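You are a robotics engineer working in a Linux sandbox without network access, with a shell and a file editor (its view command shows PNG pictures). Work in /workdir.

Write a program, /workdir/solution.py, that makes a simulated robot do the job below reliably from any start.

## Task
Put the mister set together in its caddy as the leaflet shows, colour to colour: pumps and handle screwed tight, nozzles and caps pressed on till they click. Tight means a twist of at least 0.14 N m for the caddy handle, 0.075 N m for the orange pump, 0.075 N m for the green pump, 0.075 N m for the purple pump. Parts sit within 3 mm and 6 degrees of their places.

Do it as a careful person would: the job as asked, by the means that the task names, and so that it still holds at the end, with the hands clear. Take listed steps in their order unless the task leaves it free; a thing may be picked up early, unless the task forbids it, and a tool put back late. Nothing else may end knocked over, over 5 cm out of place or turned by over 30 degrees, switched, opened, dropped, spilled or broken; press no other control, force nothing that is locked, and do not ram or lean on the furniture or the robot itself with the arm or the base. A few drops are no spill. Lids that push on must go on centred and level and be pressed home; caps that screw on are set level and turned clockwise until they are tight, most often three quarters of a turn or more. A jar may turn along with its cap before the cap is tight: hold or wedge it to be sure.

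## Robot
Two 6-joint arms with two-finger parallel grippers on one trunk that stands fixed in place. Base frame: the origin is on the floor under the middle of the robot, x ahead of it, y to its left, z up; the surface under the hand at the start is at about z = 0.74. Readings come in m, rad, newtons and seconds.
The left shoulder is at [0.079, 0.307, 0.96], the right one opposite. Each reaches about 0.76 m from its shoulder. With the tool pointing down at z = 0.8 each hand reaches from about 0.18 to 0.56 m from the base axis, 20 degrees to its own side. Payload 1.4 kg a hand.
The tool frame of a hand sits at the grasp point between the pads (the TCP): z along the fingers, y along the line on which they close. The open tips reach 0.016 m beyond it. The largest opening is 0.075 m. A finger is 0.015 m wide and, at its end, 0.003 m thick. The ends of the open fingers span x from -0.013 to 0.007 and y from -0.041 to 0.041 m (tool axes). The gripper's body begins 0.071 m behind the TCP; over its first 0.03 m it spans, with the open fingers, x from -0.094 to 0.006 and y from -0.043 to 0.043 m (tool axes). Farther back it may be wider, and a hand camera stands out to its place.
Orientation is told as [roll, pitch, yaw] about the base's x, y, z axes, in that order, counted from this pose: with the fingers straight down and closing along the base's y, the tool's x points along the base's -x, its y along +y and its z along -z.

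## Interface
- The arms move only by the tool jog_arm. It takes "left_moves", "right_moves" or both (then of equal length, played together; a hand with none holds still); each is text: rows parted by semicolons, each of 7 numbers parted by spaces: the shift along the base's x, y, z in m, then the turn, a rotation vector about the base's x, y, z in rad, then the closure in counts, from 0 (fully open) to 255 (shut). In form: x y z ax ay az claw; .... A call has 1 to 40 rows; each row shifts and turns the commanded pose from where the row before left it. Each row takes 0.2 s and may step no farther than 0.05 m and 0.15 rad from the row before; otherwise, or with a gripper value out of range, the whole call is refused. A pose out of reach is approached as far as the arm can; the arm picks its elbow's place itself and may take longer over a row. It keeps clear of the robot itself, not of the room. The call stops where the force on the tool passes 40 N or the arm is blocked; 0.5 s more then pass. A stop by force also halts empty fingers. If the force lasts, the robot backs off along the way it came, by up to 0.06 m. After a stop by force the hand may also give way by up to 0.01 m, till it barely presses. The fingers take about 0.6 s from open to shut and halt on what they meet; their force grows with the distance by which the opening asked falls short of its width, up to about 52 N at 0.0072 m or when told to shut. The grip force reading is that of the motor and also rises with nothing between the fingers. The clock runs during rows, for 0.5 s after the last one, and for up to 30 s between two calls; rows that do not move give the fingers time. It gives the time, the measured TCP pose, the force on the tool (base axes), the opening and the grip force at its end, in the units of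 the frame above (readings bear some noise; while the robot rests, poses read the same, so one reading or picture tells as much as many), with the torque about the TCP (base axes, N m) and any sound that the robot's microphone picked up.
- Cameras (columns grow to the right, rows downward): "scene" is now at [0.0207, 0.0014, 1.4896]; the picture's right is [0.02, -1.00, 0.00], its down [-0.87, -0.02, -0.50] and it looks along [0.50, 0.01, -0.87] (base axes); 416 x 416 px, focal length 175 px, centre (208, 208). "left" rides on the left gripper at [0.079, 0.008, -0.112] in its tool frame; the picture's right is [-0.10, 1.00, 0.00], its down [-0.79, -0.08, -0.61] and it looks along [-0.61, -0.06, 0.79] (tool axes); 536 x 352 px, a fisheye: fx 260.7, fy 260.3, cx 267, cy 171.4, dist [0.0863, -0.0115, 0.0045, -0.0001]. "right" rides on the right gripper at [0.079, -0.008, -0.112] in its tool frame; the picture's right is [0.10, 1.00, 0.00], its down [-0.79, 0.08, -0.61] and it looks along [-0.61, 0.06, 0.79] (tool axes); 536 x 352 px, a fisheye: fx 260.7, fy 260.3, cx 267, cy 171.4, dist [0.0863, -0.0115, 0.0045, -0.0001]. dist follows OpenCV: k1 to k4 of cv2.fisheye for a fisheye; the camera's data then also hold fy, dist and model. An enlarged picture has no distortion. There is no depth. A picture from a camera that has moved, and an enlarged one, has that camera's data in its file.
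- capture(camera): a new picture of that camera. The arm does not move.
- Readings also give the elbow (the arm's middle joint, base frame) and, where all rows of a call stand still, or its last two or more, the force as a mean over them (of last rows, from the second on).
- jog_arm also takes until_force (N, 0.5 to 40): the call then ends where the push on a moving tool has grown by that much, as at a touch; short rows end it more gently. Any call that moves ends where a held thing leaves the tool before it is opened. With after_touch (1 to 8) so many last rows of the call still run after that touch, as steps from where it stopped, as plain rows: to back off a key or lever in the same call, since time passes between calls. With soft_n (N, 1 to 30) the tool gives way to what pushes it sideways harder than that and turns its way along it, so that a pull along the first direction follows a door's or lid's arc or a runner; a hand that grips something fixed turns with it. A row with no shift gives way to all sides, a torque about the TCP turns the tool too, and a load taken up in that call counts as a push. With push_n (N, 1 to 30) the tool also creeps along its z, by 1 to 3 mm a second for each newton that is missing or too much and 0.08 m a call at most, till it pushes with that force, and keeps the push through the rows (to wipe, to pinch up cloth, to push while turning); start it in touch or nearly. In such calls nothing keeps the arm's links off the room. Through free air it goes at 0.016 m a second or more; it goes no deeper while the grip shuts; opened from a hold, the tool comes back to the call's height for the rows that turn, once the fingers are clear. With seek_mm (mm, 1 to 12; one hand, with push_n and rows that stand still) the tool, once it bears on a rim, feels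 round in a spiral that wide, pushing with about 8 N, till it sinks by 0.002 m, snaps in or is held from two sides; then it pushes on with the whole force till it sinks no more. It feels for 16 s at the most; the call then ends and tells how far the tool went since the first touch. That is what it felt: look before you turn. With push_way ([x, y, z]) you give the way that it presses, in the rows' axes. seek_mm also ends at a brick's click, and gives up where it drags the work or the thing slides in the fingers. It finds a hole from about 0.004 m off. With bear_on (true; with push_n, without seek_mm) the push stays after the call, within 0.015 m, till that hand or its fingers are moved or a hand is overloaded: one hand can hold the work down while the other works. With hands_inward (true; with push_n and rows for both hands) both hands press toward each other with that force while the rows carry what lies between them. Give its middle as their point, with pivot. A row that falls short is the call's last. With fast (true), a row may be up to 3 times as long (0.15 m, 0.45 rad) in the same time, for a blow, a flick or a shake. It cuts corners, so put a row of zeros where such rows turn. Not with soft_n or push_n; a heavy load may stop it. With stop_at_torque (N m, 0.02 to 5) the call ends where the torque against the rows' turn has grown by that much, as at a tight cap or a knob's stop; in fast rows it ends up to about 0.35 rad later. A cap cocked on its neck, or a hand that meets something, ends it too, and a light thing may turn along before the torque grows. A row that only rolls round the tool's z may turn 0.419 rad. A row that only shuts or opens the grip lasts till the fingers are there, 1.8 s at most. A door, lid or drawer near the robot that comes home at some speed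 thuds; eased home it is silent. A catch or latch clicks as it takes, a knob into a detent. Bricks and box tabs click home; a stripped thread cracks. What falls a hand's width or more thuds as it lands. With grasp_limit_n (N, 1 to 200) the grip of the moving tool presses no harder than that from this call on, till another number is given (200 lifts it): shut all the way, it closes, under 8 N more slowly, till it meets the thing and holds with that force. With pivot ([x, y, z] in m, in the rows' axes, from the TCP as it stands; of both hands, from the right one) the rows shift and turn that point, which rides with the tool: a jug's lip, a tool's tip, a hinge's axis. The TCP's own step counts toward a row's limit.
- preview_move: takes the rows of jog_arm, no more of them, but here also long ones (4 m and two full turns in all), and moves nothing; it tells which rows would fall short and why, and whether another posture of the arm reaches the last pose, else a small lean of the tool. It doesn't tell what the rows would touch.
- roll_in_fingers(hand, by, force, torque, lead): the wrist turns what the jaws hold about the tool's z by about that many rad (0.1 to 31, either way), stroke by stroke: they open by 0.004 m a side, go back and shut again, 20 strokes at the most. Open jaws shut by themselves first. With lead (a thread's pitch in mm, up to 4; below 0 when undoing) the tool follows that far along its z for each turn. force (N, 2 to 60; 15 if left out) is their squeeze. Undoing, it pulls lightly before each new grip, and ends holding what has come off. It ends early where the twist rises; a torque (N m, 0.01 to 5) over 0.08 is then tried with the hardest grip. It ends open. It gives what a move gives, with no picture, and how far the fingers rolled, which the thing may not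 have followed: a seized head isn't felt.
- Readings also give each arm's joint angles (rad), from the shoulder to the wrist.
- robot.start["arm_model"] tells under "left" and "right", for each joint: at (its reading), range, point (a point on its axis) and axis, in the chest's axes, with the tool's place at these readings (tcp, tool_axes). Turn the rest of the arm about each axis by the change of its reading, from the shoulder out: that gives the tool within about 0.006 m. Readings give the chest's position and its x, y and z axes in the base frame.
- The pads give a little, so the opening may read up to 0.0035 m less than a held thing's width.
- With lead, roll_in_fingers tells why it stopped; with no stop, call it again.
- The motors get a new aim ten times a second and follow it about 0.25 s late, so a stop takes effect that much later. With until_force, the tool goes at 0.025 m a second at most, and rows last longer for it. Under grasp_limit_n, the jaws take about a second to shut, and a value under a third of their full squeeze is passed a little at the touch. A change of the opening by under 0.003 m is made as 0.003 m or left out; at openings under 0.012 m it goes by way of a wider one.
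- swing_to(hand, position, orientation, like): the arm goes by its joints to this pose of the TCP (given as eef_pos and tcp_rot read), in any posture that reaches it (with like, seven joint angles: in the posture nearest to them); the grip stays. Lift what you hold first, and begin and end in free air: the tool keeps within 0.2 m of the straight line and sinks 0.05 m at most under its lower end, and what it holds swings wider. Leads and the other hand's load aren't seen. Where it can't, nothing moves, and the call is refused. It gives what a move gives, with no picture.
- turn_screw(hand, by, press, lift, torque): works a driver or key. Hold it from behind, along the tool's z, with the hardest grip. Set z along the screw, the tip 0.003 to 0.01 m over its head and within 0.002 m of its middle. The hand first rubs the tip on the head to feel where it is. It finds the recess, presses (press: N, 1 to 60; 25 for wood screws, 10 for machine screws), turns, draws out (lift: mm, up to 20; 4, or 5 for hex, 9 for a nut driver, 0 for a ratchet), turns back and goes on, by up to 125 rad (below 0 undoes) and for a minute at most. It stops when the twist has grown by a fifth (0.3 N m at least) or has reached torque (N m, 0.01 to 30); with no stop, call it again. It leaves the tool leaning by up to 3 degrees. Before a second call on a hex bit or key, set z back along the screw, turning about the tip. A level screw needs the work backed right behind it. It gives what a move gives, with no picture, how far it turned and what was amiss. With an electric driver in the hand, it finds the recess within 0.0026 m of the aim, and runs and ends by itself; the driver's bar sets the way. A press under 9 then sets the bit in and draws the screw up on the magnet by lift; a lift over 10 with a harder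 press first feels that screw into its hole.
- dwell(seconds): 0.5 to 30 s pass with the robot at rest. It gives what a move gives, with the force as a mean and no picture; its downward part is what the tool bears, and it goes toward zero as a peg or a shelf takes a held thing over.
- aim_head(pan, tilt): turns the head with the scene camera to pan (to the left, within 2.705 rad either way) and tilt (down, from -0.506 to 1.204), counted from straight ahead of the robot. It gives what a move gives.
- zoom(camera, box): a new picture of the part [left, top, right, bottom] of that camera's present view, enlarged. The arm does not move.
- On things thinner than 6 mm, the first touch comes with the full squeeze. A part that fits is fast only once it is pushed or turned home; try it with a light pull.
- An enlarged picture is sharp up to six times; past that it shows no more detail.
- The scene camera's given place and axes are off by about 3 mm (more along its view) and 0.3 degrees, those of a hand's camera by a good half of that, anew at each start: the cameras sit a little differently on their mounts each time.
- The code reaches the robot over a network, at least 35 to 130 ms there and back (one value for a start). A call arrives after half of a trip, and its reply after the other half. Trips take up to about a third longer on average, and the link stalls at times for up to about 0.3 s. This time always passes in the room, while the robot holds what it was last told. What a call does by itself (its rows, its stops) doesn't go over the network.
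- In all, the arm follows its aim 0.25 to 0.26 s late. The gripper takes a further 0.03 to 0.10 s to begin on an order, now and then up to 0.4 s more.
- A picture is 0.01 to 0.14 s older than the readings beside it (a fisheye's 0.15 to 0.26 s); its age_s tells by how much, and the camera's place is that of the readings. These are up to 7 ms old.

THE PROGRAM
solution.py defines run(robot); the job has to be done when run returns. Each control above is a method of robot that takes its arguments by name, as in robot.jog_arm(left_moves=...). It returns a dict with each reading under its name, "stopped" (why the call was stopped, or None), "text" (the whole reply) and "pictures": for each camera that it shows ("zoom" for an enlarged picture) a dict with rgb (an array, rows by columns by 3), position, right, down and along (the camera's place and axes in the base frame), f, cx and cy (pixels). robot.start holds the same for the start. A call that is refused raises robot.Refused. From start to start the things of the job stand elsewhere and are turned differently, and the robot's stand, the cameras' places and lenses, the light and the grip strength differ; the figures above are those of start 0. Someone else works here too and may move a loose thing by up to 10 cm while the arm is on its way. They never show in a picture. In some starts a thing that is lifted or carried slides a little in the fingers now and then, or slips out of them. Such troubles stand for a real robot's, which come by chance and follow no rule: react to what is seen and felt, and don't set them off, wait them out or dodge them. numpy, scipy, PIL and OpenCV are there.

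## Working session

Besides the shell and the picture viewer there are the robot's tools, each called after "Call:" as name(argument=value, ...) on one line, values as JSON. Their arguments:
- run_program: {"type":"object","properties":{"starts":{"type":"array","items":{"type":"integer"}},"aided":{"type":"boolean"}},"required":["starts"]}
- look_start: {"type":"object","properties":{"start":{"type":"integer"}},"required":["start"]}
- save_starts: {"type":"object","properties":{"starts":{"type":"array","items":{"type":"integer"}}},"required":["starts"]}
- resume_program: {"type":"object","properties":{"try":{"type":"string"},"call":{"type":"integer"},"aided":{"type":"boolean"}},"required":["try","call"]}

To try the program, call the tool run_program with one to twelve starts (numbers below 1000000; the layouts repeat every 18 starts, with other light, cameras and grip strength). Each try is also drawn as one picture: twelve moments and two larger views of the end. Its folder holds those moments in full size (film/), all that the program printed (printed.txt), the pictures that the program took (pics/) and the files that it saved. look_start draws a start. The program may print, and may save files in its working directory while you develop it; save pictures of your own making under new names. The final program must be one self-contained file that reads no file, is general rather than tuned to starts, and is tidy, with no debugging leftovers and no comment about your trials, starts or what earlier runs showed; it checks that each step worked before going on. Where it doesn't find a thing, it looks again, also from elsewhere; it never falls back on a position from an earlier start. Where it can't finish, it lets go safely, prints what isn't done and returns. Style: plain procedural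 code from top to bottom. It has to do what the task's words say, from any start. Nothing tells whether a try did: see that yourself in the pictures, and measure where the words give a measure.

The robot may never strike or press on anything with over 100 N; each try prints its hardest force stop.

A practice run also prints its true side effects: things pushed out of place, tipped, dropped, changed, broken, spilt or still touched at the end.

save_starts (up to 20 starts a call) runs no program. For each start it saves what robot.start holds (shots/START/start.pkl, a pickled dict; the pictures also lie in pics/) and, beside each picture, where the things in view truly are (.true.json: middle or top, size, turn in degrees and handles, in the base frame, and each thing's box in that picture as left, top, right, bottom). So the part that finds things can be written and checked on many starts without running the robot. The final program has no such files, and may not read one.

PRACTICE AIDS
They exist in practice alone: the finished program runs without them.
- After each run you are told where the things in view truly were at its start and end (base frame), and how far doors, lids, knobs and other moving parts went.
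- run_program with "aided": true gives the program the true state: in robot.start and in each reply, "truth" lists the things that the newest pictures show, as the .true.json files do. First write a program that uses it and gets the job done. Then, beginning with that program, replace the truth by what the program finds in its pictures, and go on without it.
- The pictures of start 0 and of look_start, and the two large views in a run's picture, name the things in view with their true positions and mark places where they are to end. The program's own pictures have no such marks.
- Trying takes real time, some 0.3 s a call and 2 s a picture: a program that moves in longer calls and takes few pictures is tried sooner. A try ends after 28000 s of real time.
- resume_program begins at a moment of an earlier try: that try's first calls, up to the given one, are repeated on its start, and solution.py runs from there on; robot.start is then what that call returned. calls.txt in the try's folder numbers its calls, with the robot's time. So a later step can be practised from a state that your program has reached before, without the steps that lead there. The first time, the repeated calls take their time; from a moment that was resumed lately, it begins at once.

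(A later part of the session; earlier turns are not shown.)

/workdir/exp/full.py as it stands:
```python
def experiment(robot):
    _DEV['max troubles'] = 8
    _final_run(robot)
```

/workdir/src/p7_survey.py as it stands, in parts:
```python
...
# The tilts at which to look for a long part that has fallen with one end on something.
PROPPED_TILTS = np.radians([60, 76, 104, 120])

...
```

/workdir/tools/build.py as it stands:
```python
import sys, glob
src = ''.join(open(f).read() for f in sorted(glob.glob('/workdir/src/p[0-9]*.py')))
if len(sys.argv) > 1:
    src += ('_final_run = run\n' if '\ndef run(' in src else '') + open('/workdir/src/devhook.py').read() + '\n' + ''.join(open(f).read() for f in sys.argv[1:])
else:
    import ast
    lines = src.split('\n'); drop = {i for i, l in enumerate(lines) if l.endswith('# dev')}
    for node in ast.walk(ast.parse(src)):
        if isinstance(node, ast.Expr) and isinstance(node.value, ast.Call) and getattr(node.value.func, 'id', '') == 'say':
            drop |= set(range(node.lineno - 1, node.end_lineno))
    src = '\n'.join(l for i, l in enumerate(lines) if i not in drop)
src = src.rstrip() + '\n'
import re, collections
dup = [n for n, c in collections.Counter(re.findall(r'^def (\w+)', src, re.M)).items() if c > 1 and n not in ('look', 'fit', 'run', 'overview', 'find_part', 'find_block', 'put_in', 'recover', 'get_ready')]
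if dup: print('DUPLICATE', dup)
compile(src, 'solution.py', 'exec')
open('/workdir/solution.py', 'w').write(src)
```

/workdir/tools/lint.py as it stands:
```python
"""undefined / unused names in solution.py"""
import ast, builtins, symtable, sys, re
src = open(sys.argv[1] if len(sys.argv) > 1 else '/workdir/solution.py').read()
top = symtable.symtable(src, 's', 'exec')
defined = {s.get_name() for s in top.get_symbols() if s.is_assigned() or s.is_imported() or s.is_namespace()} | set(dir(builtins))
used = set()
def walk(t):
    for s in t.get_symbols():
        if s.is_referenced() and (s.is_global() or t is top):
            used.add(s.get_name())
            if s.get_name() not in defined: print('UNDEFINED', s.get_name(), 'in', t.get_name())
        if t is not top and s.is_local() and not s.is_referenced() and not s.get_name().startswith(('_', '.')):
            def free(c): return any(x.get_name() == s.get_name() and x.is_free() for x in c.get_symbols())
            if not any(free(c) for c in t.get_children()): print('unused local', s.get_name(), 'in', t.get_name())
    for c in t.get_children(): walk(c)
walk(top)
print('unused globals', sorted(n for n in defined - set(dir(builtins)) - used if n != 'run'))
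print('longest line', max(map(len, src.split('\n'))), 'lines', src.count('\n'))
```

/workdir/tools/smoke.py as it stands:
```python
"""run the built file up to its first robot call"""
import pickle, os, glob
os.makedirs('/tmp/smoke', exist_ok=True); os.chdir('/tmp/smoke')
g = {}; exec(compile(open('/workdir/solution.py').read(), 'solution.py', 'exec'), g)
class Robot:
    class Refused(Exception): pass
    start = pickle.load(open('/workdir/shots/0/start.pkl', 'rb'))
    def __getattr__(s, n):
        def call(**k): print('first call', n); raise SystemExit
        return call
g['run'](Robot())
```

```bash
cd /workdir && sed -i 's/PROPPED_TILTS = np.radians(\[60, 76, 104, 120\])/PROPPED_TILTS = np.radians([46, 60, 76, 104, 120, 134])/' src/p7*.py && python3 tools/build.py && python3 tools/lint.py | grep -v "unused local"; python3 tools/build.py exp/log.py exp/full.py; OMP_NUM_THREADS=1 python3 tools/smoke.py 2>&1 | tail -3
```

```text
unused globals []
longest line 140 lines 2587
DUPLICATE ['take_reading', 'screw']
first call jog_arm
```

Call:
run_program(starts=[218,254,238], aided=true)

```text
start 218: the program ran to its end; ended at 1844 s after 1074 calls; force stops 0; side effects: none; picture: runs/065_start218/film.png
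truly, at the start (base frame, m): bamboo caddy middle [0.412, 0.24, 0.76], turned -41.0 degrees; orange bottle middle [0.327, 0.467, 0.782], turned -143.0 degrees; green bottle middle [0.332, 0.36, 0.782], turned 36.0 degrees; purple bottle middle [0.532, 0.301, 0.782], turned -102.0 degrees; refill funnel middle [0.691, 0.051, 0.813], turned -147.0 degrees; caddy handle middle [0.091, 0.492, 0.812], turned -148.0 degrees; orange pump middle [0.467, 0.093, 0.753], turned -159.0 degrees; orange nozzle middle [0.503, -0.054, 0.747], turned -170.0 degrees; orange cap middle [0.247, 0.357, 0.754], turned -112.0 degrees; green pump middle [0.433, 0.022, 0.753], turned -105.0 degrees; green nozzle middle [0.302, 0.299, 0.747], turned 65.0 degrees; green cap middle [0.377, 0.44, 0.754], turned -42.0 degrees; purple pump middle [0.627, -0.007, 0.753], turned 34.0 degrees; purple nozzle middle [0.662, 0.251, 0.747], turned -109.0 degrees; purple cap middle [0.43, 0.395, 0.754], turned 92.0 degrees; mister leaflet middle [0.552, 0.514, 0.873], turned -39.0 degrees
truly, at the end (base frame, m): bamboo caddy middle [0.412, 0.24, 0.76], turned -42.0 degrees; orange bottle middle [0.356, 0.237, 0.791], turned -32.0 degrees; green bottle middle [0.408, 0.295, 0.791], turned 36.0 degrees; purple bottle middle [0.466, 0.244, 0.791], turned -102.0 degrees; refill funnel middle [0.415, 0.185, 0.77], turned -138.0 degrees; caddy handle middle [0.412, 0.24, 0.841], turned 138.0 degrees; orange pump middle [0.356, 0.237, 0.81], turned -19.0 degrees; orange nozzle middle [0.356, 0.237, 0.852], turned -146.0 degrees; orange cap middle [0.356, 0.237, 0.852], turned 170.0 degrees; green pump middle [0.408, 0.295, 0.81], turned 137.0 degrees; green nozzle middle [0.408, 0.295, 0.853], turned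 55.0 degrees; green cap middle [0.408, 0.295, 0.852], turned -65.0 degrees; purple pump middle [0.466, 0.244, 0.81], turned 137.0 degrees; purple nozzle middle [0.466, 0.244, 0.852], turned -89.0 degrees; purple cap middle [0.466, 0.244, 0.852], turned 75.0 degrees; soap box middle [0.021, 0.566, 0.748], turned -39.0 degrees
The mister set is together.

start 254: the program ran to its end; ended at 1867 s after 1135 calls; force stops 0; side effects: none; picture: runs/065_start254/film.png
truly, at the start (base frame, m): bamboo caddy middle [0.412, 0.24, 0.76], turned -41.0 degrees; orange bottle middle [0.327, 0.467, 0.782], turned -143.0 degrees; green bottle middle [0.332, 0.36, 0.782], turned 36.0 degrees; purple bottle middle [0.532, 0.301, 0.782], turned -102.0 degrees; refill funnel middle [0.691, 0.051, 0.813], turned -147.0 degrees; caddy handle middle [0.091, 0.492, 0.812], turned -148.0 degrees; orange pump middle [0.467, 0.093, 0.753], turned -159.0 degrees; orange nozzle middle [0.503, -0.054, 0.747], turned -170.0 degrees; orange cap middle [0.247, 0.357, 0.754], turned -112.0 degrees; green pump middle [0.433, 0.022, 0.753], turned -105.0 degrees; green nozzle middle [0.302, 0.299, 0.747], turned 65.0 degrees; green cap middle [0.377, 0.44, 0.754], turned -42.0 degrees; purple pump middle [0.627, -0.007, 0.753], turned 34.0 degrees; purple cap middle [0.43, 0.395, 0.754], turned 92.0 degrees; hand cream box middle [0.099, 0.629, 0.748], turned -39.0 degrees; soap box middle [0.021, 0.566, 0.748], turned -39.0 degrees
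truly, at the end (base frame, m): bamboo caddy middle [0.412, 0.24, 0.76], turned -41.0 degrees; orange bottle middle [0.356, 0.237, 0.791], turned -32.0 degrees; green bottle middle [0.407, 0.295, 0.791], turned 39.0 degrees; purple bottle middle [0.467, 0.244, 0.791], turned -102.0 degrees; refill funnel middle [0.415, 0.185, 0.77], turned -137.0 degrees; caddy handle middle [0.412, 0.24, 0.841], turned 78.0 degrees; orange pump middle [0.356, 0.237, 0.81], turned -43.0 degrees; orange nozzle middle [0.356, 0.237, 0.853], turned -139.0 degrees; orange cap middle [0.356, 0.237, 0.852], turned 140.0 degrees; green pump middle [0.407, 0.295, 0.81], turned 138.0 degrees; green nozzle middle [0.407, 0.295, 0.852], turned 54.0 degrees; green cap middle [0.407, 0.295, 0.852], turned -65.0 degrees; purple pump middle [0.467, 0.244, 0.81], turned 138.0 degrees; purple cap middle [0.467, 0.244, 0.852], turned 69.0 degrees; soap box middle [0.021, 0.566, 0.748], turned -39.0 degrees; pink mailer right inner wall middle [-0.071, 0.644, 0.741], turned to 0.0 degrees (shut 90.0, open 0.0)
truly, parts that move: pink mailer right inner wall turns from 90 (shut) to 0 (open) degrees: 0 at the start, 0 to 0 on the way, 0 at the end
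Trouble: the orange cap is not where it was
Trouble: the left arm stopped: stopped in row 5 (left hand): the held thing left the tool; the commanded pose is now the measured one
The mister set is together.

start 238: the program ran to its end; ended at 2091 s after 1162 calls; force stops 0; side effects: none; picture: runs/065_start238/film.png
truly, at the start (base frame, m): bamboo caddy middle [0.526, -0.06, 0.76], turned -67.0 degrees; orange bottle middle [0.601, 0.308, 0.782], turned 155.0 degrees; green bottle middle [0.419, 0.15, 0.782], turned 103.0 degrees; purple bottle middle [0.604, 0.089, 0.782], turned 152.0 degrees; refill funnel middle [0.57, -0.323, 0.813], turned -165.0 degrees; caddy handle middle [0.459, 0.253, 0.812], turned -148.0 degrees; orange pump middle [0.43, -0.285, 0.753], turned 147.0 degrees; orange nozzle middle [0.369, -0.436, 0.747], turned 69.0 degrees; orange cap middle [0.346, 0.129, 0.754], turned -169.0 degrees; green pump middle [0.352, -0.174, 0.753], turned 15.0 degrees; green nozzle middle [0.518, -0.445, 0.747], turned -46.0 degrees; green cap middle [0.528, 0.276, 0.754], turned 6.0 degrees; purple pump middle [0.363, -0.342, 0.753], turned 161.0 degrees; purple nozzle middle [0.405, -0.3, 0.747], turned -111.0 degrees; purple cap middle [0.485, 0.161, 0.754], turned -92.0 degrees; soap box middle [0.465, 0.435, 0.748], turned -84.0 degrees
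truly, at the end (base frame, m): bamboo caddy middle [0.529, -0.06, 0.76], turned -64.0 degrees; orange bottle middle [0.477, -0.042, 0.791], turned 127.0 degrees; green bottle middle [0.547, -0.008, 0.791], turned -118.0 degrees; purple bottle middle [0.581, -0.078, 0.791], turned -16.0 degrees; refill funnel middle [0.511, -0.113, 0.77], turned -140.0 degrees; caddy handle middle [0.529, -0.06, 0.841], turned 143.0 degrees; orange pump middle [0.477, -0.042, 0.81], turned 126.0 degrees; orange nozzle middle [0.477, -0.042, 0.853], turned 132.0 degrees; orange cap middle [0.477, -0.042, 0.852], turned 171.0 degrees; green pump middle [0.547, -0.008, 0.81], turned -75.0 degrees; green nozzle middle [0.547, -0.008, 0.852], turned -2.0 degrees; green cap middle [0.547, -0.008, 0.852], turned -39.0 degrees; purple pump middle [0.581, -0.078, 0.81], turned 16.0 degrees; purple nozzle middle [0.581, -0.078, 0.852], turned -85.0 degrees; purple cap middle [0.581, -0.078, 0.852], turned -102.0 degrees; pink mailer right front ear middle [0.369, 0.635, 0.741], turned to -0.0 degrees (shut 90.0, open 0.0)
truly, parts that move: pink mailer right front ear turns from 90 (shut) to 0 (open) degrees: -0 at the start, -0 to -0 on the way, -0 at the end
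Trouble: no clear way for the left arm
Trouble: the left arm stopped: stopped in row 5 (left hand): the held thing left the tool; the commanded pose is now the measured one
Trouble: the handle is held up on its way down
The mister set is together.
```

```bash
cd /workdir; python3 tools/build.py; for s in 218 254 238; do echo == $s; grep -n "TROUBLE\|found handle\|mouth \|way up" runs/065_start$s/dev.txt | cut -c1-220; done; grep -n "no clear way" -B8 runs/065_start238/dev.txt | cut -c1-200; grep -n "handle is held up" -B32 -A14 runs/065_start238/dev.txt | grep -v "fit v.* s \|block" | cut -c1-170
```

```text
== 218
71:[104 170s]   found handle 1.00 [ 91.   492.76 741.99] [0. 0. 1.]
== 254
71:[104 165s]   found handle 0.96 [ 91.21 491.5  741.53] [0. 0. 1.]
660:[859 1451s] TROUBLE the orange cap is not where it was ['attempt', 'put_in', 'put_in', 'pick', 'grasp', 'hover_at', 'refit_resting']
684:[882 1468s]    mouth view 0 facing 1.00 [0.98 0.27 0.2  0.24 0.29 0.27 0.11 0.14 0.17 0.16 0.15 0.16 0.12]
685:[882 1468s]    mouth -0.069
686:[882 1468s]    way up [0. 0. 1.]
733:[943 1544s] TROUBLE the left arm stopped: stopped in row 5 (left hand): the held thing left the tool; the commanded pose is now the measured one ['attempt', 'put_in', 'put_in', 'pick', 'lift', 'follow', 'send']
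750:[983 1567s]   found handle 1.00 [ 89.42 490.61 741.62] [-0. -0.  1.]
== 238
13:[10 7s]   found handle 0.94 [464.41 254.23 740.02] [0. 0. 1.]
238:[139 238s] TROUBLE no clear way for the left arm ['attempt', 'put_in', 'put_in', 'pick', 'grasp', 'hover_at', 'travel']
771:[835 1517s] TROUBLE the left arm stopped: stopped in row 5 (left hand): the held thing left the tool; the commanded pose is now the measured one ['attempt', 'put_in', 'put_in', 'pick', 'lift', 'follow', 'send']
826:[886 1588s]    mouth view 0 facing 1.00 [0.96 0.16 0.18 0.18 0.19 0.16 0.17 0.17 0.17 0.14 0.15 0.12 0.13]
827:[886 1588s]    mouth -0.016
828:[886 1588s]    way up [-0. -0.  1.]
968:[1007 1794s] TROUBLE the handle is held up on its way down ['attempt', 'put_in', 'put_in', 'set_on_seat', 'enter', 'go_to']
230-[138 235s]   fit v28 s nozzle 1.00 n28 [-0. -0.  0.] [ 0.  0. -0.]
231-[138 235s]   fit v28 s nozzle 1.00 n28 [-0. -0.  0.] [ 0.  0. -0.]
232-[138 235s]   fit v28 s nozzle 1.00 n27 [0.  0.1 0. ] [0. 0. 0.]
233-[138 235s]   fit v28 s cap 1.00 n29 [-0. -0. -0.] [-0.  0. -0.]
234-[138 235s]   fit v28 s cap 1.00 n23 [ 0.1 -0.  -0. ] [-0.  0.  0.]
235-[138 235s]   fit v28 s handle 0.96 n48 [ 0. -0.  0.] [-0.  0.  0.]
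236-[138 235s] CHECKPOINT purple_bottle_138 call 138
237-[138 235s]  plan purple bottle left lean -50 span 36 roll 0.00 open 56 grasp 2.1 total 5.5
238:[139 238s] TROUBLE no clear way for the left arm ['attempt', 'put_in', 'put_in', 'pick', 'grasp', 'hover_at', 'travel']
936-[984 1747s]   fit v164 r caddy 1.00 n84 [-0.3  0.4 -0.2] [ 0. -0. -0.]
937-[984 1747s]   attempt handle 2 correction 0.0 0.0
938-[985 1751s]    plunge to 18.6 miss [-0.73 -1.23 -8.88] trim [3.83 2.71 7.1 ]
939-[986 1751s]   fit v165 r handle 0.99 n72 [ 0.4 -0.  -0.7] [ 0.  -0.1 -0. ]
940-[986 1751s]   fit v165 r caddy 1.00 n85 [ 0.  -0.2 -0. ] [-0.  -0.   0.1]
941-[987 1754s]    plunge to 16.8 miss [-0.54 -1.62 -0.15] trim [4.05 3.08 9.77]
942-[988 1756s]    plunge to 16.8 miss [ 1.07 -1.35  1.08] trim [4.33 3.89 9.84]
943-[989 1758s]    plunge to 16.8 miss [ 1.74 -1.01  1.35] trim [3.79 4.57 9.31]
944-[990 1761s]    plunge to 16.8 miss [ 0.71 -1.47 -1.35] trim [2.92 5.07 8.63]
945-[991 1763s]    plunge to 16.8 miss [-0.61 -1.11 -1.2 ] trim [2.57 5.81 9.3 ]
946-[992 1766s]    plunge to 5.8 miss [-0.08  0.02  4.42] trim [2.87 6.36 9.9 ]
947-[993 1766s]   fit v166 r handle 0.97 n72 [ 0.3  0.  -0.2] [ 0.  -0.1 -0. ]
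948-[993 1766s]   fit v166 r caddy 1.00 n77 [-0.4  0.5 -0.2] [ 0.  -0.  -0.1]
949-[993 1766s]   attempt handle 3 correction 0.0 0.0
950-[994 1769s]    plunge to 18.6 miss [-1.62  0.16 -4.11] trim [2.87 6.36 9.9 ]
951-[995 1769s]   fit v167 r handle 0.99 n72 [ 0.2 -0.  -0.1] [ 0.  0. -0.]
952-[995 1769s]   fit v167 r caddy 1.00 n74 [ 0.3 -0.5  0.1] [-0. -0.  0.]
953-[996 1771s]    plunge to 16.8 miss [0.37 1.11 4.4 ] trim [ 3.36  6.32 11.13]
954-[997 1774s]    plunge to 16.8 miss [0.9  0.95 1.89] trim [3.17 5.76 8.93]
955-[998 1776s]    plunge to 16.8 miss [-1.78 -0.48 -5.26] trim [2.73 5.28 7.99]
956-[999 1779s]    plunge to 16.8 miss [0.16 0.72 4.13] trim [ 3.62  5.53 10.62]
957-[1000 1781s]    plunge to 16.8 miss [ 0.15  0.61 -3.31] trim [3.54 5.17 8.55]
958-[1001 1784s]    plunge to 5.8 miss [1.24 0.8  3.31] trim [ 3.46  4.86 10.21]
959-[1002 1784s]   fit v168 r handle 0.97 n72 [ 0.1 -0.  -0.1] [-0.  0.  0.]
960-[1002 1784s]   fit v168 r caddy 1.00 n77 [-0.7 -0.  -0.1] [-0. -0.  0.]
961-[1002 1784s]   attempt handle 4 correction 0.0 0.0
962-[1003 1786s]    plunge to 18.6 miss [-2.07  0.17 -4.49] trim [ 3.46  4.86 10.21]
963-[1004 1786s]   fit v169 r handle 1.00 n72 [ 0.1  0.  -0.1] [ 0. -0. -0.]
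964-[1004 1786s]   fit v169 r caddy 1.00 n73 [ 0.2  0.1 -0.4] [ 0. -0. -0.]
965-[1005 1789s]    plunge to 16.8 miss [-0.55  1.01 -0.04] trim [ 4.09  4.81 11.56]
966-[1006 1791s]    plunge to 16.8 miss [-1.62  0.3  -3.79] trim [ 4.36  4.31 11.58]
967-[1007 1794s]    plunge to 16.8 miss [1.14 1.82 3.87] trim [ 5.17  4.16 13.47]
968:[1007 1794s] TROUBLE the handle is held up on its way down ['attempt', 'put_in', 'put_in', 'set_on_seat', 'enter', 'go_to']
969-[1010 1796s]   fit v170 r handle 0.98 n82 [-0.1 -0.  -0. ] [ 0.  -0.1 -0. ]
976-[1019 1804s] CHECKPOINT handle_1019 call 1019
977-[1019 1804s]  put: cost 2.4 seat [ 0. -0.  1.]
978-[1023 1815s]   fit v172 r handle 0.97 n65 [-0. -0.  0.] [ 0.  0. -0.]
979-[1023 1815s]   fit v172 r caddy 0.98 n53 [-0.5 -0.3  0.2] [-0.  -0.  -0.1]
980-[1023 1815s]   attempt handle 0 correction 0.0 0.0
981-[1024 1818s]    plunge to 25.6 miss [-3.13 -3.47 -5.05] trim [0. 0. 0.]
982-[1025 1820s]    plunge to 18.6 miss [ 0.26 -0.43 -0.48] trim [3.13 3.47 5.05]
```

```bash
cd /workdir && ls && cp -r src src_bak_066 2>/dev/null; python3 tools/build.py && wc -l solution.py && python3 tools/lint.py | grep -v "unused local"; OMP_NUM_THREADS=1 python3 tools/smoke.py 2>&1 | tail -20
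```

```text
exp
pics
runs
shots
solution.py
src
src_bak_039
src_bak_040
src_bak_042
src_bak_043
src_bak_044
src_bak_046
src_bak_050
src_bak_052
src_bak_053
src_bak_057
src_bak_058
src_bak_062
src_bak_064
start0
tmp
tools
2587 solution.py
unused globals []
longest line 140 lines 2587
first call jog_arm
```

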